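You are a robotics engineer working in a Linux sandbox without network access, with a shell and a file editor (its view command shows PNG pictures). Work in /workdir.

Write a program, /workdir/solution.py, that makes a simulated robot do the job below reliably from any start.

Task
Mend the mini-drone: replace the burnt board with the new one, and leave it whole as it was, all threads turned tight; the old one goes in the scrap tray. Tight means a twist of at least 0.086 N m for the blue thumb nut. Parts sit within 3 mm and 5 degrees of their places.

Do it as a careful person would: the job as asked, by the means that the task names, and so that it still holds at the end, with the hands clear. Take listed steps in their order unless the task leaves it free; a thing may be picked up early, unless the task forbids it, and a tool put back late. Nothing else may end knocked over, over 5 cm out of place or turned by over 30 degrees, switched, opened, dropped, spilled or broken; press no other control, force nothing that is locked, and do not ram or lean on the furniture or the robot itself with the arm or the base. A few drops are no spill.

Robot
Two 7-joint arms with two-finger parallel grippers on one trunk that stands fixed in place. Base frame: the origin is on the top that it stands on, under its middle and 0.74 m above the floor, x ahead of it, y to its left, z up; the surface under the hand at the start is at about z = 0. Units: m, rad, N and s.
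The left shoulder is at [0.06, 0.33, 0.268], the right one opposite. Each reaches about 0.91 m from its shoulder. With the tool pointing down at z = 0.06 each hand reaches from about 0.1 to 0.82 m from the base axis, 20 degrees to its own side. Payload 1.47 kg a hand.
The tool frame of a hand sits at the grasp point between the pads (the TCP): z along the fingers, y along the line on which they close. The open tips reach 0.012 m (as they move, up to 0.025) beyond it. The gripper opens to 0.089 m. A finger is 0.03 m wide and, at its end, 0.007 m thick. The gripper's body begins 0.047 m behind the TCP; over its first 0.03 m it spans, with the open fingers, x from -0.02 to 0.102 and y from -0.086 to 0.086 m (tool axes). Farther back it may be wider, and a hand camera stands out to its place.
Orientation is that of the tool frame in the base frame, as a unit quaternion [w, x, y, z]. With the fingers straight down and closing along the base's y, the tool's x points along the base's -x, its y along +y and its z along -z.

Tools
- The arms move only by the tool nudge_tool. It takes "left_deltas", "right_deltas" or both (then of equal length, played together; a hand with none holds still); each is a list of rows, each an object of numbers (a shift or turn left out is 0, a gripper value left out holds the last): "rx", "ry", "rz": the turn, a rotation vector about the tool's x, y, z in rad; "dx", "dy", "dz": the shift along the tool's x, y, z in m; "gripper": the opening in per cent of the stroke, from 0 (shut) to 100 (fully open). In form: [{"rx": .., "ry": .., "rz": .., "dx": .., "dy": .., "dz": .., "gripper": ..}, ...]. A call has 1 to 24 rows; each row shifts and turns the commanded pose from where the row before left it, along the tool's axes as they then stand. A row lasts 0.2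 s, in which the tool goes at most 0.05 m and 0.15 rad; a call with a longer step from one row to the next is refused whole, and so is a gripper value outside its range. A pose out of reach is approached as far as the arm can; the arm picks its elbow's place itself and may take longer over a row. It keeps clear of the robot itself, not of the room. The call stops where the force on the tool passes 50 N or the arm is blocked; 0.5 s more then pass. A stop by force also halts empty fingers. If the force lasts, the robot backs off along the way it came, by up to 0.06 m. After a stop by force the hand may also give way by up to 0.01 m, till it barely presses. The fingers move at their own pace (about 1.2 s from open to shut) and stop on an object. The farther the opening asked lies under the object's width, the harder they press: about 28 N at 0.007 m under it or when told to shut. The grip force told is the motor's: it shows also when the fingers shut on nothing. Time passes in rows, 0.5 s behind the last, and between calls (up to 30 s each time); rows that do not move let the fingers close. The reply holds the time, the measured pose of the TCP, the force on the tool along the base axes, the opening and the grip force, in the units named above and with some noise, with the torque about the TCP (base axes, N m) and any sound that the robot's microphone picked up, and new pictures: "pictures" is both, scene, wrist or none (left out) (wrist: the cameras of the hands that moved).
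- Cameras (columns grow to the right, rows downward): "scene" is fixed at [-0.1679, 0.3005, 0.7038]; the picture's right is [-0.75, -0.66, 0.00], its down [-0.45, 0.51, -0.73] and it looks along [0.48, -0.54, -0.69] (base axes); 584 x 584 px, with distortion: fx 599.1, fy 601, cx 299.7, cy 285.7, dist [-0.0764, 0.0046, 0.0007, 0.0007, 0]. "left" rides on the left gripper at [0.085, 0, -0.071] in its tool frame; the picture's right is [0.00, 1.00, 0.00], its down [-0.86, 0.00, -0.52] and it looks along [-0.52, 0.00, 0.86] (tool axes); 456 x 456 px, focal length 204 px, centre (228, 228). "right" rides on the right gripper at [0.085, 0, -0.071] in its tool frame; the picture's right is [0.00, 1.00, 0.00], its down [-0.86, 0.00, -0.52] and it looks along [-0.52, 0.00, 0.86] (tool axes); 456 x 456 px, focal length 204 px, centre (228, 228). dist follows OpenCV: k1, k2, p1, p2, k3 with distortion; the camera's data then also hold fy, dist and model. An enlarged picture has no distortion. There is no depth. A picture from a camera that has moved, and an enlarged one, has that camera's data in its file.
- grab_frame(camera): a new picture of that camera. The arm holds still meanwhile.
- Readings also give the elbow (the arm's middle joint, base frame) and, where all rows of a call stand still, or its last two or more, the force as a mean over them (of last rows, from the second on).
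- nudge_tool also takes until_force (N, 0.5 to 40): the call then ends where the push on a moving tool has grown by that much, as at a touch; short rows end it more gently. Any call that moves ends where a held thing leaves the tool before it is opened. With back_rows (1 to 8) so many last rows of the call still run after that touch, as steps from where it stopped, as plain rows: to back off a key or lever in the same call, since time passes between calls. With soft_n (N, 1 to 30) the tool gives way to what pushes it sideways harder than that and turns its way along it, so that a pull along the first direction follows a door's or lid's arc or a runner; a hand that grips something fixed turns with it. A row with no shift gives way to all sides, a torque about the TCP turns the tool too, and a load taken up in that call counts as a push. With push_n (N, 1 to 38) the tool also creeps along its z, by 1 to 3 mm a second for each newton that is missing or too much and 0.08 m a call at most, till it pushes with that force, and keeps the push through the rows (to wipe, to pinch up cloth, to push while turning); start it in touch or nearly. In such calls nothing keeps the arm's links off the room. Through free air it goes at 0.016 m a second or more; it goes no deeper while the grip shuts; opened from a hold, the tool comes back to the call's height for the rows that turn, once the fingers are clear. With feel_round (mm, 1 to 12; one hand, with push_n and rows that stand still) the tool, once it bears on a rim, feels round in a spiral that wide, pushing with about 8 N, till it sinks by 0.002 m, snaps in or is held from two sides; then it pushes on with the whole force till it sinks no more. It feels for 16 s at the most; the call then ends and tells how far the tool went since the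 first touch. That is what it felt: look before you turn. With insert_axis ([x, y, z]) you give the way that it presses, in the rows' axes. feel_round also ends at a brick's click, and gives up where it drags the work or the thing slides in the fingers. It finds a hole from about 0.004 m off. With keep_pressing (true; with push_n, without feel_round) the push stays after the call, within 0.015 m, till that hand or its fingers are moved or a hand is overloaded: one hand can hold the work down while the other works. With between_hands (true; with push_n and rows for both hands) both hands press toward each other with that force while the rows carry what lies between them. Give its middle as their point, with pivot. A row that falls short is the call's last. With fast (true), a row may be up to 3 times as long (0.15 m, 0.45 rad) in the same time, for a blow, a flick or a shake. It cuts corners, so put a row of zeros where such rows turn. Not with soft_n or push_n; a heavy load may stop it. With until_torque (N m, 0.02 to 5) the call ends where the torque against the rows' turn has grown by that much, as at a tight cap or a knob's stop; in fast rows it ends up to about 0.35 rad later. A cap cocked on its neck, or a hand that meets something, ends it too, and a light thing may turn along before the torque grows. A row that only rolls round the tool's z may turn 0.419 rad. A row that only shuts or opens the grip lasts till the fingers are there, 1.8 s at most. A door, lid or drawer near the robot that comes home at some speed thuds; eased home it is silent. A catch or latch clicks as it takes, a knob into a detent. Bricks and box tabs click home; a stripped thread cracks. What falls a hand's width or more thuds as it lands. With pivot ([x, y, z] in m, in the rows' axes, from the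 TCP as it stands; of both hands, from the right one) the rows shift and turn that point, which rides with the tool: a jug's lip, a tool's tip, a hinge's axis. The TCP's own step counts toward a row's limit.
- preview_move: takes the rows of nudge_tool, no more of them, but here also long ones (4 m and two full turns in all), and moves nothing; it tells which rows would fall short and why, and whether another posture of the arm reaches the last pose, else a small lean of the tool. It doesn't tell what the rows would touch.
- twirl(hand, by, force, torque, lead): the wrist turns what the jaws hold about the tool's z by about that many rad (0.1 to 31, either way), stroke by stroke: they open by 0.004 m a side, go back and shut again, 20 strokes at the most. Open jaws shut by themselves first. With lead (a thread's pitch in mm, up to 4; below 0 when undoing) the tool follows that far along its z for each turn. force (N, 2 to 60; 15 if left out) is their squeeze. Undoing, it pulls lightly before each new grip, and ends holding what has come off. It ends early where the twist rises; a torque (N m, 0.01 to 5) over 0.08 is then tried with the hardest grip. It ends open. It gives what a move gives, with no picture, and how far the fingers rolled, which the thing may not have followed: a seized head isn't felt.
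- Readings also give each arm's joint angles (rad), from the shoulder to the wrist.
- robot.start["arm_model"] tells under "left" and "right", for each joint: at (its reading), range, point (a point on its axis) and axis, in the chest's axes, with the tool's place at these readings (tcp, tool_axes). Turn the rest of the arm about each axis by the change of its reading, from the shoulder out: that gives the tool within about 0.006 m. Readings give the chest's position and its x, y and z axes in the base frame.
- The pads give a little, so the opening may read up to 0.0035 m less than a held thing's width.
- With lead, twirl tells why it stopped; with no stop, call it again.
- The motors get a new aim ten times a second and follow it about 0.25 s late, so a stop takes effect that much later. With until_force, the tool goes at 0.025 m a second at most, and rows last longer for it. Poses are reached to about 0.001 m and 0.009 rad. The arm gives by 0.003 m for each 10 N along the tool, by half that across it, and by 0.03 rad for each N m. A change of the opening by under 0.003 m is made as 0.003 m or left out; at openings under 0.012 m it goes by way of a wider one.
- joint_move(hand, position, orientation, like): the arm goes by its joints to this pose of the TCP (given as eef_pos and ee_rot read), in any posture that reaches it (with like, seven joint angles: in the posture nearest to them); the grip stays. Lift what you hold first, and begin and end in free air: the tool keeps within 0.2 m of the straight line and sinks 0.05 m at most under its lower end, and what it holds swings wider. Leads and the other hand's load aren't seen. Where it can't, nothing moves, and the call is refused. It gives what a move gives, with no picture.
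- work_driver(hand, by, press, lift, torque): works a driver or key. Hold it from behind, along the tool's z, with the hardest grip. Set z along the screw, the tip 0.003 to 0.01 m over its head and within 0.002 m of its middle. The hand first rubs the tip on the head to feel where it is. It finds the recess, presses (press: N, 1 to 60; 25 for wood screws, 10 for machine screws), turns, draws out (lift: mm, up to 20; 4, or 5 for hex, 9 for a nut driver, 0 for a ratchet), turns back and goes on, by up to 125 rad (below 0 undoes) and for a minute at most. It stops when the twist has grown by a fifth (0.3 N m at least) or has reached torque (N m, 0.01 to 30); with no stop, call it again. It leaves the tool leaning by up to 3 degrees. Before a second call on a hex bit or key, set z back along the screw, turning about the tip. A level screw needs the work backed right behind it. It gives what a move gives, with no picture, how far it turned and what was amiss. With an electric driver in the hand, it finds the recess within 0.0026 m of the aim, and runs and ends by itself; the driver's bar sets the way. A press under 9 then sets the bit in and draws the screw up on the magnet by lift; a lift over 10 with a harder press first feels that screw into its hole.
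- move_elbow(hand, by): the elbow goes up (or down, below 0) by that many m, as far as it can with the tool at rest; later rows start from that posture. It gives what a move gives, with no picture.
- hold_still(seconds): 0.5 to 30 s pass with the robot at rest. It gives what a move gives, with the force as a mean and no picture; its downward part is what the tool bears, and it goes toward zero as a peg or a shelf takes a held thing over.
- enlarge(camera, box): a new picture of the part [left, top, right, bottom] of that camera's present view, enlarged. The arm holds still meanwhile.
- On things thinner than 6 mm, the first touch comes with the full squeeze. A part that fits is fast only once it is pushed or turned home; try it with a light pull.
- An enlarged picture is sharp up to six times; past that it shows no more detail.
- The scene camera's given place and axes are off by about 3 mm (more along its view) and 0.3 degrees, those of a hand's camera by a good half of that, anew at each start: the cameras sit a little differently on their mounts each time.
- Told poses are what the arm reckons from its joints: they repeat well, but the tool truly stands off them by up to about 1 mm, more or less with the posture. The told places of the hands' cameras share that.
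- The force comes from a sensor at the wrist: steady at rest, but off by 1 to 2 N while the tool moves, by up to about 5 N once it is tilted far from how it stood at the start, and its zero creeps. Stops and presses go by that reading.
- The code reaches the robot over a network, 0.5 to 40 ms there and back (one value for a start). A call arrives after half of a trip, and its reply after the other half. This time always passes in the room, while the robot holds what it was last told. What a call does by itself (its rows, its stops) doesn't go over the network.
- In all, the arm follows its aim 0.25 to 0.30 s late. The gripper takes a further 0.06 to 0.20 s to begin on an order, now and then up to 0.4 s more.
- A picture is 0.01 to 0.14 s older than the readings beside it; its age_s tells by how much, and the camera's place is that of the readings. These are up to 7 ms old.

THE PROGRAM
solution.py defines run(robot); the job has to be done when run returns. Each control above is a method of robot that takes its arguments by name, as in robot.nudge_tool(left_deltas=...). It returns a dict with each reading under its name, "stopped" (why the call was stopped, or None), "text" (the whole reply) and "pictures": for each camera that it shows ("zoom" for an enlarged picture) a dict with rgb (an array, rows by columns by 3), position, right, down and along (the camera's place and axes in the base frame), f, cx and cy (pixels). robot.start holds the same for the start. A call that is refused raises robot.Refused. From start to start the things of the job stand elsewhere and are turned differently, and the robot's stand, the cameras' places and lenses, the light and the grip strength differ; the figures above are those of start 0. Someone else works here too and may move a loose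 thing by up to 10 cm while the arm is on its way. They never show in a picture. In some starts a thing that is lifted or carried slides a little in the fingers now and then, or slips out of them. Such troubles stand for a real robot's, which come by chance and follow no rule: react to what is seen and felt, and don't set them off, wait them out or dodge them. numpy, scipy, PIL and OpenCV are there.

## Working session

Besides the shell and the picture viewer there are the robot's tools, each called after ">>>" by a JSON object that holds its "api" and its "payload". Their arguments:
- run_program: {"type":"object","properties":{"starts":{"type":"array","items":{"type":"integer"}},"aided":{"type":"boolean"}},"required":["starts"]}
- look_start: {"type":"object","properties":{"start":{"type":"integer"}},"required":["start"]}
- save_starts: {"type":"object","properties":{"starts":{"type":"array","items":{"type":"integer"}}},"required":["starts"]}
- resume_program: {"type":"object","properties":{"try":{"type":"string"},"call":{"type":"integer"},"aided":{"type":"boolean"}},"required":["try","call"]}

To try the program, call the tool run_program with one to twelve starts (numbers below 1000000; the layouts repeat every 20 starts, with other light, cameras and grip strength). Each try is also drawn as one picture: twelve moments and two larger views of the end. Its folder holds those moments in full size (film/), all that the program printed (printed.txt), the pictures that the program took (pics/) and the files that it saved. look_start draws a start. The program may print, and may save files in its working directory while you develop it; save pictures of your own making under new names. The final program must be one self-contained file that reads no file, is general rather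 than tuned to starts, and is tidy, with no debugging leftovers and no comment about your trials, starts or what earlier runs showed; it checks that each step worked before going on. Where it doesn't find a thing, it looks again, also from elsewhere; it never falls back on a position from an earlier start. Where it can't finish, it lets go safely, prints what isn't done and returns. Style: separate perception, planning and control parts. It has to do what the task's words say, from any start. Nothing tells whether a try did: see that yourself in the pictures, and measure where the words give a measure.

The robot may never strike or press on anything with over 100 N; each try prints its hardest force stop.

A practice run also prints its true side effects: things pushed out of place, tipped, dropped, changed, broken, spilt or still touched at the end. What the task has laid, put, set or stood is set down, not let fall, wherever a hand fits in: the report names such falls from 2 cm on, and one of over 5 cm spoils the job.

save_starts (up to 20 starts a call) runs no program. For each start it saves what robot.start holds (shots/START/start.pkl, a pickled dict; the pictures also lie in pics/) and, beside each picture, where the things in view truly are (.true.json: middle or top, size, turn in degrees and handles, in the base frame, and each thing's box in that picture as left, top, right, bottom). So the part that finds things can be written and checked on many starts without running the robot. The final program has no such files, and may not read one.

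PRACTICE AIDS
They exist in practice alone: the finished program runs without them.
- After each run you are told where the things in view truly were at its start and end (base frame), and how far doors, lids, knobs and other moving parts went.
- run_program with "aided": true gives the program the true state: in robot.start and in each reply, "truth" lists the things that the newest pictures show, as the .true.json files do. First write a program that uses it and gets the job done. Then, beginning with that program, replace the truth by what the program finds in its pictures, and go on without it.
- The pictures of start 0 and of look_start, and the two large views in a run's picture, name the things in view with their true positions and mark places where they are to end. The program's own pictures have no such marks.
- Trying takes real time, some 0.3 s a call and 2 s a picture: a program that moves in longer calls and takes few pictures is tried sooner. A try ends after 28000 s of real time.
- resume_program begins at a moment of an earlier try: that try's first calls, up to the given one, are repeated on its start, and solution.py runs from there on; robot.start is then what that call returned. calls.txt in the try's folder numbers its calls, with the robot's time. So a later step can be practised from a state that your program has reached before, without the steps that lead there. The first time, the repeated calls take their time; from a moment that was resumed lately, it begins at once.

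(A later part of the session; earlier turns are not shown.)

```bash
cd /workdir && ls && wc -l src/*.py && cat build.sh && ls dev | head -80
```

```text
__pycache__
build.sh
dev
layouts.txt
pics
runs
shots
solution.py
src
start0
view
  107 src/00_head.py
  282 src/10_models.py
  143 src/20_fit.py
  301 src/30_table.py
  340 src/40_plan.py
  269 src/50_control.py
  228 src/60_bench.py
  332 src/70_job.py
 2002 total
#!/bin/sh
# ./build.sh [dev/extra.py ...] : src/*.py (+ extras) -> solution.py
cd /workdir && cat src/*.py "$@" > solution.py && python -m py_compile solution.py && wc -l solution.py
60_job_old.txt
audit.py
base.py
cases.pkl
ctx.sh
d1.py
d10.py
d11.py
d12.py
d13.py
d14.py
d15.py
d16.py
d17.py
d18.py
d19.py
d2.py
d20.py
d21.py
d22.py
d23.py
d24.py
d25.py
d26.py
d27.py
d28.py
d29.py
d3.py
d30.py
d4.py
d5.py
d6.py
d7.py
d8.py
d9.py
e1.py
e2.py
e3.py
e4.py
e5.py
e6.py
e7.py
ed.py
edge_truth.pkl
hold.py
kin.py
lg.sh
lg2.sh
lib.py
maps.py
sheet.py
solution_042.txt
src_026
src_039
src_041
src_042
sub.py
t1.py
tl.sh
tt.py
v.py
v2.py
wrap.py
x1.py
x10.py
x11.py
x12.py
x13.py
x14.py
x15.py
x16.py
x17.py
x18.py
x2.py
x3.py
x4.py
x5.py
x6.py
x7.py
x8.py
```

```bash
cd /workdir && cat src/00_head.py src/10_models.py
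```

```text
"""Mend the mini-drone: swap its burnt board for the new one and close it up again.

The left hand does the work; the right one holds the drone down while the nuts are screwed on.

Parts of this file:
  geometry    rigid poses as 4 x 4 matrices
  models      shapes and sizes of the parts
  perception  colour maps of the table, and edge fits of the models in close pictures
  planning    arm postures, free places on the table and grasps
  control     guarded moves, grips and screwing strokes
  tracking    looking for the parts, and noting where they are
  job         the steps of the repair, each one checked before the next
"""
import collections
import copy
import itertools
import re

import cv2
import numpy as np
from scipy.spatial.transform import Rotation

MM = 1e-3


class Trouble(Exception):
    """The job can't be finished."""


class Setback(Trouble):
    """A step went wrong, and may be tried again."""


# ======================================================================================
# Geometry
# ======================================================================================

def turn(vector):
    return Rotation.from_rotvec(vector).as_matrix()


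def turn_vector(matrix):
    return Rotation.from_matrix(matrix[:3, :3]).as_rotvec()


def pose(place=(0, 0, 0), axes=np.eye(3)):
    out = np.eye(4)
    out[:3, :3], out[:3, 3] = axes, place
    return out


def level(place, yaw):
    return pose(place, turn([0, 0, yaw]))


def inverse(frame):
    return np.linalg.inv(frame)


def carry(frame, points):
    return np.asarray(points, float) @ frame[:3, :3].T + frame[:3, 3]


def shifted(frame, by):
    return pose(frame[:3, 3] + by, frame[:3, :3])


def raised(frame, by):
    return shifted(frame, [0, 0, by])


def box(x_range, y_range, z_range):
    return np.array(list(itertools.product(x_range, y_range, z_range)))


def wrap(angle):
    return (angle + np.pi) % (2 * np.pi) - np.pi


def heading(angle):
    return np.array([np.cos(angle), np.sin(angle), 0.0])


def yaw_of(frame):
    return np.arctan2(frame[1, 0], frame[0, 0])


def tilt_of(frame):
    return np.arccos(np.clip(frame[2, 2], -1, 1))


def flat_gap(a, b):
    return float(np.hypot(a[0] - b[0], a[1] - b[1]))


HALF_TURN = level([0, 0, 0], np.pi)
FINGERS_DOWN = np.diag([-1.0, 1.0, -1.0])


def tool_pose(place, yaw):
    """Fingers straight down; the hand camera stands behind the TCP and looks toward yaw."""
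    return pose(place, turn([0, 0, yaw]) @ FINGERS_DOWN)


def tool_yaw(frame):
    return np.arctan2(-frame[0, 1], frame[1, 1])


# ======================================================================================
# Models (millimetres; origin in the middle of the underside, x toward the drone's nose)
# ======================================================================================

PLATE_Z = 0.033           # the drone's top plate above the table
STUDS = np.array([[0.031, 0, 0], [-0.031, 0, 0]])
STUD_HEIGHT, PIN_HEIGHT = 0.028, 0.014
GROMMET_SPAN = 0.0255     # along a board's edge
DUCTS = box((-0.048, 0.048), (-0.048, 0.048), [0])
DUCT_RADIUS, DUCT_HEIGHT = 0.045, 0.030
DRONE_WEIGHT = 2.7        # N
PAD_HEIGHT = 0.008
TRAY_FLOOR = 0.004
LEAFLET_SLOPE, LEAFLET_HEIGHT = 1.9, 0.27       # it stands behind the drone and leans back
PITCH = 0.0007
THREAD_LEAD = PITCH / (2 * np.pi)       # per radian
THREAD_LENGTH = 0.004     # a loose nut rests this far above its seat

# Mixes of red, green and blue that are high on one side of an edge and low on the other.
LIGHT, TEAL, BLUE, GOLD, RED = range(5)
MIXES = np.array([[0.33, 0.34, 0.33], [-1.0, 1.4, -0.4], [0.0, -1.0, 1.0], [0.7, 0.3, -0.6], [1.0, -0.6, -0.4]],
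                 np.float32)


def rectangle(x0, x1, y0, y1):
    return np.array([[x0, y0], [x1, y0], [x1, y1], [x0, y1]], float)


def disc(x, y, radius, corners=24):
    angle = np.arange(corners) * 2 * np.pi / corners
    return np.c_[x + radius * np.cos(angle), y + radius * np.sin(angle)]


def rounded(half_x, half_y, radius):
    arcs = []
    for quarter, (sx, sy) in enumerate([(1, 1), (-1, 1), (-1, -1), (1, -1)]):
        angle = (quarter + np.linspace(0, 1, 7)) * np.pi / 2
        arcs.append(np.c_[sx * (half_x - radius) + radius * np.cos(angle),
                          sy * (half_y - radius) + radius * np.sin(angle)])
    return np.vstack(arcs)


def arrow(tail, neck, tip, shaft, head):
    return np.array([[tail, -shaft], [neck, -shaft], [neck, -head], [tip, 0],
                     [neck, head], [neck, shaft], [tail, shaft]], float)


class Model:
    """The edges of a part that a camera can find, and a plain painting of it from above.

    Each edge sample has a place, a tangent with the higher value of its colour mix on the
    left, and may be seen only from eyes that face (+1) or don't face (-1) its wall.
    """

    def __init__(self, name, size):
        self.name, self.size = name, np.array(size) * MM
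        self.samples, self.posts, self.paints = [], [], []

    def edge(self, outline, z, mix, step=1.5, hole=False, facing=0):
        for a, b in zip(outline, np.roll(outline, -1, axis=0)):
            length = np.linalg.norm(b - a)
            count = max(1, int(length / step + 0.01))
            along = (b - a) / length
            for point in a + np.outer((np.arange(count) + 0.5) / count, b - a):
                self.samples.append([*(point * MM), z * MM, *(-along if hole else along), 0, mix, facing])

    def wall(self, outline, bottom, top, mix, step=1.5):
        """The silhouette of an upright prism."""
        self.edge(outline, top, mix, step, facing=-1)
        self.edge(outline, bottom, mix, step, facing=1)

    def post(self, x, y, radius, bottom, top, mix):
        """The two sides of an upright cylinder."""
        self.posts.append((np.array([x, y]) * MM, radius * MM, np.arange(bottom, top, 1.0) * MM, mix))

    def paint(self, outline, colour):
        self.paints.append((outline * MM, colour))

    def edges_from(self, eye):
        """Places, tangents and mixes of the edges that an eye (in the part's frame) sees."""
        rows = np.array(self.samples).reshape(-1, 8)
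        sight = eye - rows[:, :3]
        faces = (rows[:, 4] * sight[:, 0] - rows[:, 3] * sight[:, 1]) / np.linalg.norm(sight, axis=1)
        rows = [rows[(rows[:, 7] == 0) | (rows[:, 7] * faces > 0.03)]]
        for middle, radius, heights, mix in self.posts:
            toward = eye[:2] - middle
            if np.linalg.norm(toward) > 0.25 * eye[2]:
                side = np.array([-toward[1], toward[0]]) / np.linalg.norm(toward)
                rows += [[[*(middle + sign * radius * side), z, 0, 0, sign, mix, 0] for z in heights]
                         for sign in (1, -1)]
        rows = np.vstack(rows)
        return rows[:, :3], rows[:, 3:6], rows[:, 6].astype(int)

    def picture(self, yaw, grain):
        """The painting turned by yaw, at grain metres a pixel, and its mask."""
        fine = 4
        half = int(max(np.linalg.norm(outline, axis=1).max() for outline, _ in self.paints) / grain) + 1
        canvas = np.zeros(((2 * half + 1) * fine,) * 2 + (4,), np.uint8)
        for outline, colour in self.paints:
            points = (outline @ turn([0, 0, yaw])[:2, :2].T / grain + half + 0.5) * fine - 0.5
            cv2.fillPoly(canvas, [np.round(points).astype(np.int32)], (*colour, 255))
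        canvas = cv2.resize(canvas, (2 * half + 1,) * 2, interpolation=cv2.INTER_AREA).astype(np.float32)
        return canvas[..., :3], (canvas[..., 3] > 250).astype(np.float32)


class Turned(Model):
    """A bored stack of cylinders, each (radius, bottom, top), that may be seen from any side."""

    def __init__(self, name, size, drums, bore, mix):
        super().__init__(name, size)
        self.drums, self.bore, self.mix = np.array(drums) * MM, bore * MM, mix

    @staticmethod
    def pierced(drum, eye, points):
        """Whether the lines from the eye through the points pass through the drum."""
        sight = points - eye
        ends = np.sort((drum[1:] - eye[2]) / (sight[:, 2:] + 1e-9), axis=1)
        nearest = np.clip(-sight[:, :2] @ eye[:2] / ((sight[:, :2] ** 2).sum(1) + 1e-12), *ends.T)
        return np.linalg.norm(eye[:2] + nearest[:, None] * sight[:, :2], axis=1) < drum[0] + 0.3 * MM

    def edges_from(self, eye):
        outward = np.c_[disc(0, 0, 1, 48), np.zeros(48)]
        around, across = np.cross([0, 0, 1], outward), np.cross([0, 0, 1], eye)
        distance, edges = np.linalg.norm(eye), []
        for index, (radius, bottom, top) in enumerate(self.drums):
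            rows = []
            for z, facing in ((top, -1), (bottom, 1)):
                rim, above = radius * outward + [0, 0, z], np.sign(eye[2] - z)
                rows += list(np.c_[rim, above * around][facing * above * ((eye - rim) * outward).sum(1) > 0.03 * distance])
            if np.linalg.norm(across) > 0.25 * distance:
                rows += [[*(sign * radius * across[:2] / np.linalg.norm(across)), z, 0, 0, sign]
                         for sign in (1, -1) for z in np.arange(bottom + 0.6 * MM, top, MM)]
            rows = np.array(rows).reshape(-1, 6)
            for other in np.delete(self.drums, index, axis=0):
                rows = rows[~self.pierced(other, eye, rows[:, :3])]
            edges.append(rows)
        z = self.size[2] * (eye[2] > 0)
        if abs(eye[2] - z) > 0.35 * distance:
            edges.append(np.c_[self.bore * outward + [0, 0, z], -np.sign(eye[2]) * around][::2])
        rows = np.vstack(edges)
        return rows[:, :3], rows[:, 3:], np.full(len(rows), self.mix)


def board_face(socket_start, socket_foot):
    """What both faces of a board have: two white sockets and four blue grommets."""
    face = Model("board", (34, 34, 9))
    face.paint(rounded(17, 17, 3.5), (25, 70, 45))
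    for side in (1, -1):
        socket = rectangle(-8.82, 8.82, *sorted((side * socket_start, side * 17.28)))
        face.paint(socket, (185, 180, 165))
        face.wall(socket, socket_foot, 8.7, LIGHT)
        for end in (1, -1):
            face.paint(disc(end * 12.75, side * 12.75, 3), (25, 55, 95))
            face.edge(disc(end * 12.75, side * 12.75, 3, 16), 8.8, BLUE, facing=-1)
            face.edge(disc(end * 12.75, side * 12.75, 1.42, 10), 8.8, BLUE, hole=True)
    return face


def board_model():
    board = board_face(12.8, 4.8)
    board.paint(rectangle(-6.5, 10.5, -7.5, 7.5), (30, 30, 36))
    board.paint(rectangle(-17, -11.2, -4.3, 4.3), (130, 130, 130))
    board.paint(rectangle(14.6, 17, -8.5, 8.5), (140, 125, 50))
    mark = arrow(-4.63, 1.2, 8.72, 2.08, 5.77)
    board.paint(mark, (195, 190, 180))
    board.edge(mark, 7.9, LIGHT, step=0.8)
    for y in np.arange(-4, 5) * 1.98:
        board.edge(rectangle(14.77, 17.19, y - 0.66, y + 0.66), 4.8, GOLD, step=2)
    return board


def board_back_model():
    """A board that lies on its face."""
    back = board_face(12.15, 8.6)
    chip = rectangle(-8.75, 8.75, -8.75, 8.75)
    back.paint(chip, (30, 30, 36))
    back.edge(chip, 8.5, TEAL, hole=True, facing=1)
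    back.edge(chip, 6.2, TEAL, hole=True, facing=-1)
    return back


def canopy_model(vents):
    canopy = Model("canopy", (84, 45, 20))
    canopy.wall(rounded(42.08, 22.55, 9), 0, 20, TEAL, step=3)
    for x in np.arange(-15, 16, 6) if vents else ():
        canopy.edge(rectangle(x - 1.2, x + 1.2, -14, 14), 20, TEAL, step=3, hole=True)
    return canopy


def tray_model():
    tray = Model("tray", (100, 100, 22))
    tray.wall(rounded(50.1, 50.1, 8), 2, 20.5, RED, step=4)
    return tray


def plate_model():
    """The drone's bare top plate, with its studs and its arrow."""
    plate = Model("plate", (91, 48, 28))
    plate.edge(rounded(45.3, 24, 9), 0, LIGHT, step=3, hole=True, facing=-1)
    for end in (1, -1):
        plate.post(end * 31, 0, 2.14, 3, 25, LIGHT)
        plate.wall(disc(end * 31, 0, 2.1, 20), 0, 27, LIGHT)
    mark = arrow(-8.24, -1.02, 8.36, 2.61, 7.2)
    plate.paint(rectangle(-20, 20, -20, 20), (40, 42, 50))
    plate.paint(mark, (220, 220, 220))
    plate.edge(mark, 0.35, LIGHT, step=0.8)
    return plate


def drone_model():
    """The ducted frame as it looks from above, with or without what sits on its plate."""
    drone = Model("drone", (190, 190, 33))
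    drone.paint(disc(0, 0, 70), (110, 105, 100))
    for x, y in rectangle(-48, 48, -48, 48):
        drone.paint(disc(x, y, 52), (150, 145, 135))
    drone.paint(rectangle(-8, 8, -55, 55), (55, 55, 58))
    for x, y in rectangle(-48, 48, -48, 48):
        drone.paint(disc(x, y, 47), (175, 172, 168))
        drone.paint(disc(x, y, 43), (105, 92, 90))
        drone.paint(disc(x, y, 32), (95, 58, 68))
        drone.paint(disc(x, y, 12), (28, 28, 32))
    drone.paint(rounded(45, 24, 9), (32, 48, 52))
    return drone


TRAY, PLATE, DRONE = tray_model(), plate_model(), drone_model()
BOARD, BOARD_BACK = BOARD_FACES = board_model(), board_back_model()
CANOPY, CANOPY_SHELL = canopy_model(vents=True), canopy_model(vents=False)
NUT = Turned("thumb nut", (16, 16, 12), [(8.06, 3.9, 11.35), (5.5, 0.3, 3.9)], 2.4, BLUE)


MOUNTED, HELD, ASIDE, ASTRAY, SCRAPPED = range(5)


class Part:
    """A part of the drone: how it is held, where it belongs and where it was last seen."""

    def __init__(self, name, model, tip_height=0.0, gap=0.0, entry=0.0, seat=(0, 0, 0), burnt=None, state=MOUNTED):
        self.name, self.model, self.burnt, self.state = name, model, burnt, state
        self.width = model.size[1]
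        self.opening = self.width + gap
        self.tip_height = tip_height        # of the fingertips over its underside
        self.entry = entry                  # height over its seat at which it meets its pins or studs
        self.seat = level(seat, 0)          # in the frame of the drone's plate
        self.quarters = {NUT: np.arange(8) / 2, CANOPY: (0, 2)}.get(model, range(4))
        self.leeway = {NUT: 0.0014, CANOPY: 0.004}.get(model, 0.003)      # one that stops no higher over its seat is in
        self.pose = None
        self.face = model                   # the side of it that is uppermost
        self.rise = 0.0                     # how far a nut stands up its thread
        self.tight = False

    @property
    def mounted(self):
        return self.state == MOUNTED

    @property
    def middle(self):
        return carry(self.pose, [0, 0, self.model.size[2] / 2])

    def corners(self, margin=0.0):
        x, y, z = self.model.size + margin
        return box((-x / 2, x / 2), (-y / 2, y / 2), (0, z))

    @property
    def fallen_board(self):
        return self.model is BOARD and self.state == ASTRAY

    @property
    def faces(self):
        """The sides that may be uppermost."""
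        return BOARD_FACES if self.fallen_board else (self.face,)

    @property
    def face_down(self):
        """Whether it has to be turned over."""
        return self.face is BOARD_BACK and not self.burnt

    @property
    def toppled(self):
        """Whether it is a nut that doesn't stand, or a board that does."""
        return tilt_of(self.pose) > {NUT: 0.5, BOARD: 1.1}.get(self.model, np.pi)
```

```bash
cd /workdir && cat src/20_fit.py src/30_table.py
```

```text
# ======================================================================================
# Perception: pictures and edge fits
# ======================================================================================

class View:
    """A picture with its camera.

    mount corrects the told camera in its own axes.
    """

    def __init__(self, picture, mount=np.zeros(6)):
        self.rgb = np.asarray(picture["rgb"], np.float32)
        axes = np.array([picture["right"], picture["down"], picture["along"]], float).T
        self.told = pose(picture["position"], Rotation.from_matrix(axes).as_matrix())
        self.focal = np.array([picture["f"], picture.get("fy", picture["f"])])
        self.centre = np.array([picture["cx"], picture["cy"]]) - 0.5
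        self.bend = picture.get("dist", (0, 0))[:2]
        self.mixed = cv2.GaussianBlur(self.rgb @ MIXES.T, (0, 0), 1.0)
        self.correct(mount)
        self.open = np.ones(self.rgb.shape[:2], np.uint8)

    def hide(self, boxes):
        """Leave out what lies behind these boxes, each given by its corners."""
        for corners in boxes:
            cv2.fillConvexPoly(self.open, cv2.convexHull(self.project(corners).clip(-1e4, 1e4).astype(np.int32)), 0)

    def correct(self, mount):
        self.mount = np.array(mount, float)
        self.camera = self.told @ pose(mount[:3], turn(mount[3:]))
        self.eye = self.camera[:3, 3]

    def seen_from(self, frame):
        """The same picture, with its camera given in that frame."""
        other = copy.copy(self)
        other.told = inverse(frame) @ self.told
        other.correct(self.mount)
        return other

    def project(self, points):
        local = (points - self.eye) @ self.camera[:3, :3]
        flat = local[..., :2] / np.maximum(local[..., 2:], 1e-3)
        spread = np.minimum((flat ** 2).sum(-1, keepdims=True), 1.0)
        return flat * (1 + self.bend[0] * spread + self.bend[1] * spread ** 2) * self.focal + self.centre

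    def grain_at(self, point):
        """Metres a pixel at that point."""
        return float((point - self.eye) @ self.camera[:3, 2] / self.focal[0])

    def shows(self, pixels):
        last = np.array(self.rgb.shape[1::-1]) - 1
        cells = np.round(pixels).clip(0, last).astype(int)
        return np.all((pixels > 1) & (pixels < last - 1), axis=-1) & (self.open[cells[..., 1], cells[..., 0]] > 0)


def find_edges(view, model, frame, reach):
    """Look across each model edge, up to reach metres to either side, for the picture's edge.

    Gives the samples in view, their normals in the picture, where along the normal
    the edge lies, and whether one was found.
    """
    points, tangents, mixes = model.edges_from(carry(inverse(frame), view.eye))
    pixels = view.project(carry(frame, points))
    shown = view.shows(pixels)
    points, tangents, mixes, pixels = points[shown], tangents[shown], mixes[shown], pixels[shown]
    if len(points) == 0:
        return points, pixels, np.zeros(0), np.zeros(0, bool)
    along = view.project(carry(frame, points + 1e-4 * tangents)) - pixels
    along /= np.linalg.norm(along, axis=1, keepdims=True) + 1e-12
    outward = np.c_[-along[:, 1], along[:, 0]]
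    span = max(2.0, reach / view.grain_at(frame[:3, 3]))
    offsets = np.arange(-np.ceil(span) - 2, np.ceil(span) + 2.1, 0.5)
    grid = (pixels[:, None] + offsets[None, :, None] * outward[:, None]).astype(np.float32)
    rows = np.arange(len(points))
    profile = cv2.remap(view.mixed, grid[..., 0], grid[..., 1], cv2.INTER_LINEAR,
                        borderMode=cv2.BORDER_REPLICATE)[rows, :, mixes]
    fall, offsets = profile[:, :-4] - profile[:, 4:], offsets[2:-2]
    peak = (fall[:, 1:-1] >= fall[:, :-2]) & (fall[:, 1:-1] > fall[:, 2:])
    best = 1 + np.argmax(peak * fall[:, 1:-1] * np.exp(-0.5 * (offsets[1:-1] / span) ** 2), axis=1)
    before, top, after = fall[rows, best - 1], fall[rows, best], fall[rows, best + 1]
    found = peak[rows, best - 1] & (top > 4)
    for mix in set(mixes):
        found[mixes == mix] &= top[mixes == mix] > 0.2 * np.percentile(top[mixes == mix], 80)
    offset = offsets[best] + 0.25 * (after - before) / np.maximum(2 * top - before - after, 1e-6) * found
    return points, outward, (pixels * outward).sum(1) + offset, found


def edge_misses(view, frame, edges):
    """How far, in metres, the found edges lie from the model's."""
    points, outward, where, _ = edges
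    return (where - (view.project(carry(frame, points)) * outward).sum(1)) * view.grain_at(frame[:3, 3])


def support(views, model, frame):
    """The share of the model's edges that the pictures bear out."""
    hits = []
    for view in views:
        edges = find_edges(view, model, frame, 0.8 * MM)
        near = max(0.25 * MM, 0.7 * view.grain_at(frame[:3, 3]))
        hits.append(edges[3] & (np.abs(edge_misses(view, frame, edges)) < near))
    hits = np.concatenate(hits)
    return hits.sum() / max(len(hits), 30)


# How far a fit may stray from its guess: along x, y and z, and turning about them.
FREE = np.array([0.02, 0.02, 0.01, 0.5, 0.5, 0.5])
LYING = np.array([0.02, 0.02, 0.003, 2e-4, 2e-4, 0.5])
AT_HEIGHT = np.array([0.02, 0.02, 2e-5, 2e-4, 2e-4, 0.5])
IN_JAWS = np.array([0.002, 0.0005, 0.005, 0.002, 0.1, 0.005])      # in the tool's axes
MOUNT_SLACK = np.array([0.002, 0.002, 0.004, 0.003, 0.003, 0.003])


def fit(views, model, guess, slack=FREE, reach=2.5 * MM, axes=np.eye(3), with_mount=False):
    """Move the model from its guess till its edges lie on those in the pictures.

    With with_mount the hand camera's mount is corrected too. Gives the pose and its support.
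    """
    def apply(values):
        if with_mount:
            for view in views:
                view.correct(values[6:])
        return pivot @ pose(values[:3], turn(values[3:6])) @ inverse(pivot) @ guess

    def misses(values):
        frame = apply(values)
        return np.concatenate([edge_misses(view, frame, found)[found[3]] for view, found in zip(views, edges)])

    pivot = pose(carry(guess, [0, 0, model.size[2] / 2]), axes)
    values = np.r_[np.zeros(6), views[0].mount] if with_mount else np.zeros(6)
    slack = np.r_[slack, MOUNT_SLACK] if with_mount else slack
    for span in np.geomspace(reach, 0.5 * MM, 7):
        edges = [find_edges(view, model, apply(values), span) for view in views]
        if sum(found[3].sum() for found in edges) < 12:
            return apply(values), 0.0
        for _ in range(3):
            miss = misses(values)
            slope = np.array([misses(values + step) - miss for step in 1e-6 * np.eye(len(values))]).T / 1e-6
            weight = 1 / (1 + (miss / (0.3 * span)) ** 2) ** 2 / (0.6 * span) ** 2
            values = values - np.linalg.solve(slope.T @ (weight[:, None] * slope) + np.diag(slack ** -2.0),
                                              slope.T @ (weight * miss) + values / slack ** 2)
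    frame = apply(values)
    return frame, support(views, model, frame)


# ======================================================================================
# Perception: the table from above
# ======================================================================================

class Grid:
    """Square cells on a level plane; columns run along the base's x and rows along its y."""

    def __init__(self, x0, x1, y0, y1, grain):
        self.corner, self.grain = np.array([x0, y0]), grain
        self.x, self.y = np.meshgrid(np.arange(x0, x1, grain), np.arange(y0, y1, grain))

    def place(self, cell):
        return self.corner + np.asarray(cell) * self.grain

    def read(self, layer, points):
        cells = np.round((np.asarray(points)[..., :2] - self.corner) / self.grain).astype(int)
        return layer[cells[..., 1].clip(0, layer.shape[0] - 1), cells[..., 0].clip(0, layer.shape[1] - 1)]

    def near(self, point, radius):
        return np.hypot(self.x - point[0], self.y - point[1]) < radius

    def under(self, frame, half_x, half_y):
        along, dx, dy = heading(yaw_of(frame)), self.x - frame[0, 3], self.y - frame[1, 3]
        return (np.abs(dx * along[0] + dy * along[1]) < half_x) & (np.abs(dy * along[0] - dx * along[1]) < half_y)

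    def brush(self, width):
        return cv2.getStructuringElement(cv2.MORPH_ELLIPSE, (2 * round(width / self.grain / 2) + 1,) * 2)

    def depth_in(self, mask):
        return cv2.distanceTransform(mask.astype(np.uint8), cv2.DIST_L2, 5) * self.grain

    def flatten(self, view, z):
        """The picture laid onto the plane at height z, and the cells that it shows."""
        pixels = view.project(np.stack([self.x, self.y, np.full_like(self.x, z)], -1)).astype(np.float32)
        shrink = self.grain / view.grain_at(np.array([self.x.mean(), self.y.mean(), z]))
        rgb = cv2.GaussianBlur(view.rgb, (0, 0), 0.4 * shrink) if shrink > 1.5 else view.rgb
        rgb = cv2.remap(rgb, pixels[..., 0], pixels[..., 1], cv2.INTER_LINEAR, borderMode=cv2.BORDER_REPLICATE)
        return rgb, view.shows(pixels)


TABLE = Grid(0.0, 0.58, -0.50, 0.28, 1.5 * MM)


def patch(point, half, grain=0.6 * MM):
    return Grid(point[0] - half, point[0] + half, point[1] - half, point[1] + half, grain)


def coloured(rgb, name):
    red, green, blue = np.moveaxis(rgb + 3, -1, 0)
    if name == "teal":
        return (green > 1.7 * red) & (blue > 0.75 * green) & (blue < 1.3 * green) & (green > 30)
    if name == "blue":
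        glaring = (blue > 235) & (blue > 1.3 * red) & (blue > 1.05 * green)
        return (blue > 1.45 * green) & (blue > 2 * red) & (blue > 45) | glaring
    if name == "dull blue":
        return (blue > 1.4 * red + 4) & (blue > 1.05 * green)
    if name == "green or blue":
        return np.maximum(green, blue) > 1.4 * red + 4
    if name == "red":
        return (red > 1.9 * green) & (blue < 1.25 * green) & (red > 40)
    if name == "pink":
        return (red > 1.25 * green) & (red < 2.1 * green) & (blue > 1.03 * green) & (green > 45)
    return (red > 1.5 * green) & (green > 1.25 * blue) & (red > 28)         # scorched brown


def blobs(grid, view, z, colour, least, most, gaps=0.005):
    """Patches of that colour and area on the plane z, as level poses with x along their length."""
    rgb, shown = grid.flatten(view, z)
    mask = (coloured(cv2.GaussianBlur(rgb, (0, 0), 0.7), colour) & shown).astype(np.uint8)
    mask = cv2.morphologyEx(mask, cv2.MORPH_CLOSE, grid.brush(gaps))
    found = []
    for outline in cv2.findContours(mask, cv2.RETR_EXTERNAL, cv2.CHAIN_APPROX_NONE)[0]:
        area = (cv2.contourArea(cv2.convexHull(outline)) + len(outline) / 2) * grid.grain ** 2
        if least < area < most:
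            middle, (wide, high), angle = cv2.minAreaRect(outline)
            score = 1 - abs(np.log(area / np.sqrt(least * most))) / np.log(most / least)
            found.append((score, level([*grid.place(middle), z], np.radians(angle + 90 * (high > wide)))))
    return sorted(found, key=lambda item: -item[0])


def peaks(grid, z, scores, yaws, count, apart):
    """The best of the scores, no nearer to each other than apart, as (score, level pose)."""
    found = []
    for _ in range(count):
        row, column = np.unravel_index(np.argmax(scores), scores.shape)
        place = grid.place((column, row))
        found.append((scores[row, column], level([*place, z], yaws[row, column])))
        scores = np.where(grid.near(place, apart), -1, scores)
    return found


def busy_spots(grid, view, z, size, where, count):
    """Places of that size on the plane z that are full of detail amid plain surroundings, whatever their colour."""
    rgb, shown = grid.flatten(view, z)
    light = np.log(rgb.mean(-1) + 15)
    detail = np.abs(cv2.GaussianBlur(light, (0, 0), 0.7) - cv2.GaussianBlur(light, (0, 0), 2.5))
    spot, whole = (grid.brush(times * size).astype(np.float32) for times in (1.1, 2.2))
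    ring = whole - np.pad(spot, (len(whole) - len(spot)) // 2)
    inside, around = (cv2.filter2D(detail, -1, mask / mask.sum()) for mask in (spot, ring))
    scores = np.where(shown & where, (inside - around) / (inside + around + 0.05), -1)
    return peaks(grid, z, scores, np.zeros(scores.shape), count, 0.7 * size)


def likenesses(grid, view, z, model, where, step, count, full_turn=2 * np.pi):
    """The places on the plane z that look most like the model's painting, with their scores."""
    rgb, shown = grid.flatten(view, z)
    best, best_yaw = np.full(shown.shape, -1.0), np.zeros(shown.shape)
    for yaw in np.arange(0, full_turn - 1e-6, step):
        painting, mask = model.picture(yaw, grid.grain)
        mean = (painting * mask[..., None]).sum((0, 1)) / mask.sum()
        pattern = (painting - mean) * mask[..., None]
        agree = sum(cv2.filter2D(rgb[..., c], -1, pattern[..., c]) for c in range(3))
        spread = cv2.filter2D((rgb ** 2).sum(-1), -1, mask) - (cv2.filter2D(rgb, -1, mask) ** 2).sum(-1) / mask.sum()
        score = agree / np.sqrt((pattern ** 2).sum() * (np.maximum(spread, 0) + 150 * mask.sum()))
        best_yaw[score > best] = yaw
        best = np.maximum(best, score)
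    return peaks(grid, z, np.where(shown & where, best, -1), best_yaw, count, 0.6 * model.size[0])


def sightings(grid, view, model, z, where=True):
    """Where a part that stands at height z may be, best first, as (score, pose)."""
    coarse = grid.grain > 1 * MM
    if model is CANOPY:
        found = blobs(grid, view, z + 0.01, "teal", 0.0022, 0.0075)
    elif model is NUT:
        found = blobs(grid, view, z + 0.007, "blue", 0.00009, 0.0006, gaps=0.003)
    elif model is DRONE:
        found = likenesses(grid, view, z + 0.028, model, where, np.radians(7.5), 2, np.pi)
    elif model in BOARD_FACES:
        found = likenesses(grid, view, z + 0.007, model, where, np.radians(15 if coarse else 10), 4 if coarse else 2)
        if coarse:
            found += busy_spots(grid, view, z + 0.005, model.size[0], where, 6)
    else:
        found = likenesses(grid, view, z, model, where, np.radians(6), 1)
    where = np.broadcast_to(where, grid.x.shape)
    return [(score, level([*frame[:2, 3], z], yaw_of(frame))) for score, frame in found
            if score > 0.3 and grid.read(where, frame[:2, 3])]


def leaning_boards(view, face, centre):
    """The likeliest poses of a board that leans on something near that place."""
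    found = []
    for lean, toward in itertools.product((0.35, 0.7), np.arange(8) * np.pi / 4):
        slope = pose(centre, turn(lean * heading(toward)))
        found += [(score, slope @ frame) for score, frame in sightings(patch((0, 0), 0.05), view.seen_from(slope), face, 0.0)]
    yield from (frame for _, frame in sorted(found, key=lambda item: -item[0])[:4])


def agreed(per_view, gap=0.02):
    """Sightings of several views merged; those that several views share come first."""
    merged = []
    for score, frame in sorted(sum(per_view, []), key=lambda item: -item[0]):
        same = [item for item in merged if flat_gap(item[1][:2, 3], frame[:2, 3]) < gap]
        if same:
            same[0][0] += score
        else:
            merged.append([score, frame])
    return sorted(merged, key=lambda item: -item[0])


def regions_with(mask, seeds):
    """The connected regions of the mask that hold any of the seed cells."""
    labels = cv2.connectedComponents(mask.astype(np.uint8))[1]
    return mask & np.isin(labels, labels[seeds & mask])


def bare_table(views, drone):
    """The cells that show plain table in every view that has them; blank paper farther off is left out."""
    seen, taken = np.zeros((2,) + TABLE.x.shape, bool)
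    for view in views:
        rgb, shown = TABLE.flatten(view, 0.0)
        rgb = cv2.GaussianBlur(rgb, (0, 0), 0.8) + 5
        light = rgb.mean(-1)
        tint = rgb / light[..., None]
        middle = shown & (TABLE.x < 0.4)
        if middle.sum() < 1000:
            continue
        stained = np.abs(tint - np.median(tint[middle], axis=0)).max(-1) > 0.11
        dark = light < 0.45 * np.median(light[middle])
        marked = np.abs(light / cv2.GaussianBlur(light, (0, 0), 2.5) - 1) > 0.055
        seen |= shown
        taken |= shown & (stained | dark | marked)
    taken = cv2.morphologyEx(taken.astype(np.uint8), cv2.MORPH_CLOSE, TABLE.brush(0.02))
    count, labels, stats, _ = cv2.connectedComponentsWithStats(taken)
    specks = stats[:, cv2.CC_STAT_AREA] * TABLE.grain ** 2 < 3e-5
    plain = (seen & ((taken == 0) | specks[labels])).astype(np.uint8)
    plain[[0, -1]] = plain[:, [0, -1]] = 0
    return regions_with(cv2.morphologyEx(plain, cv2.MORPH_OPEN, TABLE.brush(0.02)) > 0, TABLE.x < drone[0, 3] + 0.1)


def scorched(view, board):
    """Whether a board has brown burn marks."""
    grid = patch(board[:2, 3], 0.02, 0.3 * MM)
    rgb, shown = grid.flatten(view, board[2, 3] + 0.007)
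    brown = coloured(cv2.GaussianBlur(rgb, (0, 0), 1.0), "brown") & shown & grid.under(board, 0.013, 0.015)
    return cv2.morphologyEx(brown.astype(np.uint8), cv2.MORPH_OPEN, grid.brush(1.2 * MM)).sum() * grid.grain ** 2 > 2e-5


def on_plane(view, frame, z):
    """The pose moved along the line of sight to the height z."""
    sight = view.eye - frame[:3, 3]
    return shifted(frame, sight * (z - frame[2, 3]) / sight[2])


def fit_in_depth(views, model, start, slack):
    """Fit a part whose height and tilt are open, from starts along the first camera's line of sight."""
    tilts = [(0, 0)] + [(0.2 * x, 0.2 * y) for x, y in rectangle(-1, 1, -1, 1) if slack is FREE]
    best = start, 0.0
    for (about_x, about_y), rise in itertools.product(tilts, (0, 0.006, -0.006)):
        guess = on_plane(views[0], start, start[2, 3] + rise) @ pose(axes=turn([about_x, about_y, 0]))
        best = max(best, fit(views, model, guess, slack), key=lambda item: item[1])
        if not 0.12 < best[1] < 0.72:
            break
    frame, share = best
    return (frame, share) if tilt_of(frame) > 0.05 else (level(frame[:3, 3], yaw_of(frame)), share)


def fit_loose_nut(views, start, grounds):
    """Fit a nut that may stand, be upside down, lean or lie on its side, at one of the heights in grounds."""
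    def worth(found):
        frame, share = found
        underside = carry(frame, half)[2] - (NUT.size[2] if abs(frame[2, 2]) > 0.9 else NUT.size[0]) / 2
        return share + 0.015 * frame[2, 2] - 25 * min(np.abs(grounds - underside).min(), 0.004)

    half = NUT.size * [0, 0, 0.5]
    stances = [([0, 0, 0], LYING), ([np.pi, 0, 0], LYING)]
    stances += [(lean * heading(k * np.pi / 4), FREE) for lean in (np.pi / 4, np.pi / 2) for k in range(8)]
    return max((fit(views, NUT, start @ pose(half, turn(lean)) @ pose(-half), slack) for lean, slack in stances), key=worth)


def face_seen(views, part, frame):
    return max(part.faces, key=lambda face: support(views, face, frame))


def is_that_part(views, part, face, frame):
    """Whether what was fitted as that face shows that face, and is the board that was sought, if it is a board."""
    return face_seen(views, part, frame) is face and (face is not BOARD or part.burnt == scorched(views[0], frame))


def recognise(views, part, guess, slack, grounds=None):
    """The part's pose in close pictures of the place where it was guessed to be, or None.

    A part that lies loose may be at any of the heights in grounds.
    """
    planes = [guess[2, 3]]
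    for z in () if grounds is None else grounds:
        planes += [z] * int(np.abs(np.subtract(planes, z)).min() > 0.006)
    best = None, 0.55
    for model, z in itertools.product(part.faces, planes if views else ()):
        centre = on_plane(views[0], guess, z)[:3, 3]
        reach = 0.02 if model is NUT and grounds is None else 0.035 + 0.6 * model.size[0]
        seen = agreed([sightings(patch(centre, reach), view, model, z) for view in views[:2]], gap=0.003)
        starts = [start for _, start in sorted(seen, key=lambda item: flat_gap(item[1][:2, 3], centre) - 0.1 * item[0])]
        leaning = leaning_boards(views[0], model, centre) if model in BOARD_FACES and grounds is not None else ()
        for start in itertools.chain(starts, [level(centre, yaw_of(guess))], leaning):
            if model is CANOPY:
                start = start if np.cos(yaw_of(start) - yaw_of(guess)) > 0 else start @ HALF_TURN
                start = fit(views[:1], CANOPY_SHELL, start, AT_HEIGHT, reach=6 * MM)[0]
            if model is NUT and grounds is not None:
                frame, share = fit_loose_nut(views, start, grounds)
            else:
                frame, share = fit_in_depth(views, model, fit(views[:1], model, start, AT_HEIGHT)[0], slack)
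            if share > best[1] and is_that_part(views, part, model, frame):
                best = frame, share
                break
        if best[1] > 0.7:
            break
    return best[0]


def board_on_edge(views, guess):
    """The pose of a board that stands on its edge near the guess, by its two upper grommets, or None.

    Which side is its face can't be seen from above: it is taken to be the one that looks against the guess's x.
    """
    spots = [blobs(patch(guess[:2, 3], 0.06), view, 0.03, "dull blue", 0.00002, 0.00014, gaps=0.003) for view in views]
    grommets = []
    for (_, spot), (_, again) in itertools.product(*spots):
        gap, z = min((flat_gap(on_plane(views[0], spot, z)[:2, 3], on_plane(views[1], again, z)[:2, 3]), z)
                     for z in np.arange(70) * MM)
        if gap < 0.002 and z > 0.02:
            grommets.append(on_plane(views[0], spot, z)[:3, 3])
    pairs = [(a, b) for a, b in itertools.combinations(grommets, 2)
             if abs(flat_gap(a, b) - GROMMET_SPAN) < 0.003 and abs(a[2] - b[2]) < 0.008]
    if len(pairs) != 1:
        return None
    a, b = pairs[0]
    middle = (a + b - [0, 0, GROMMET_SPAN]) / 2
    middle[2] = max(middle[2], BOARD.size[0] / 2)
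    yaw = yaw_of(guess) + wrap(2 * (np.arctan2(a[0] - b[0], b[1] - a[1]) - yaw_of(guess))) / 2
    return level(middle, yaw) @ pose(axes=turn([0, -1.55, 0])) @ pose(BOARD.size * [0, 0, -0.5])


def mount_from(views, frames, z):
    """The true place of a part at height z, and the shift of the camera, from where views at several yaws saw it."""
    yaws = [turn([0, 0, yaw_of(view.told)]) for view in views]
    terms = np.vstack([np.c_[np.eye(2), -yaw[:2, :2]] for yaw in yaws])
    x, y, across, along = np.linalg.lstsq(terms, np.ravel([frame[:2, 3] for frame in frames]), rcond=None)[0]
    up = z - np.mean([frame[2, 3] for frame in frames])
    return np.array([x, y, z]), np.r_[views[0].told[:3, :3].T @ yaws[0] @ [across, along, up], 0, 0, 0]
```

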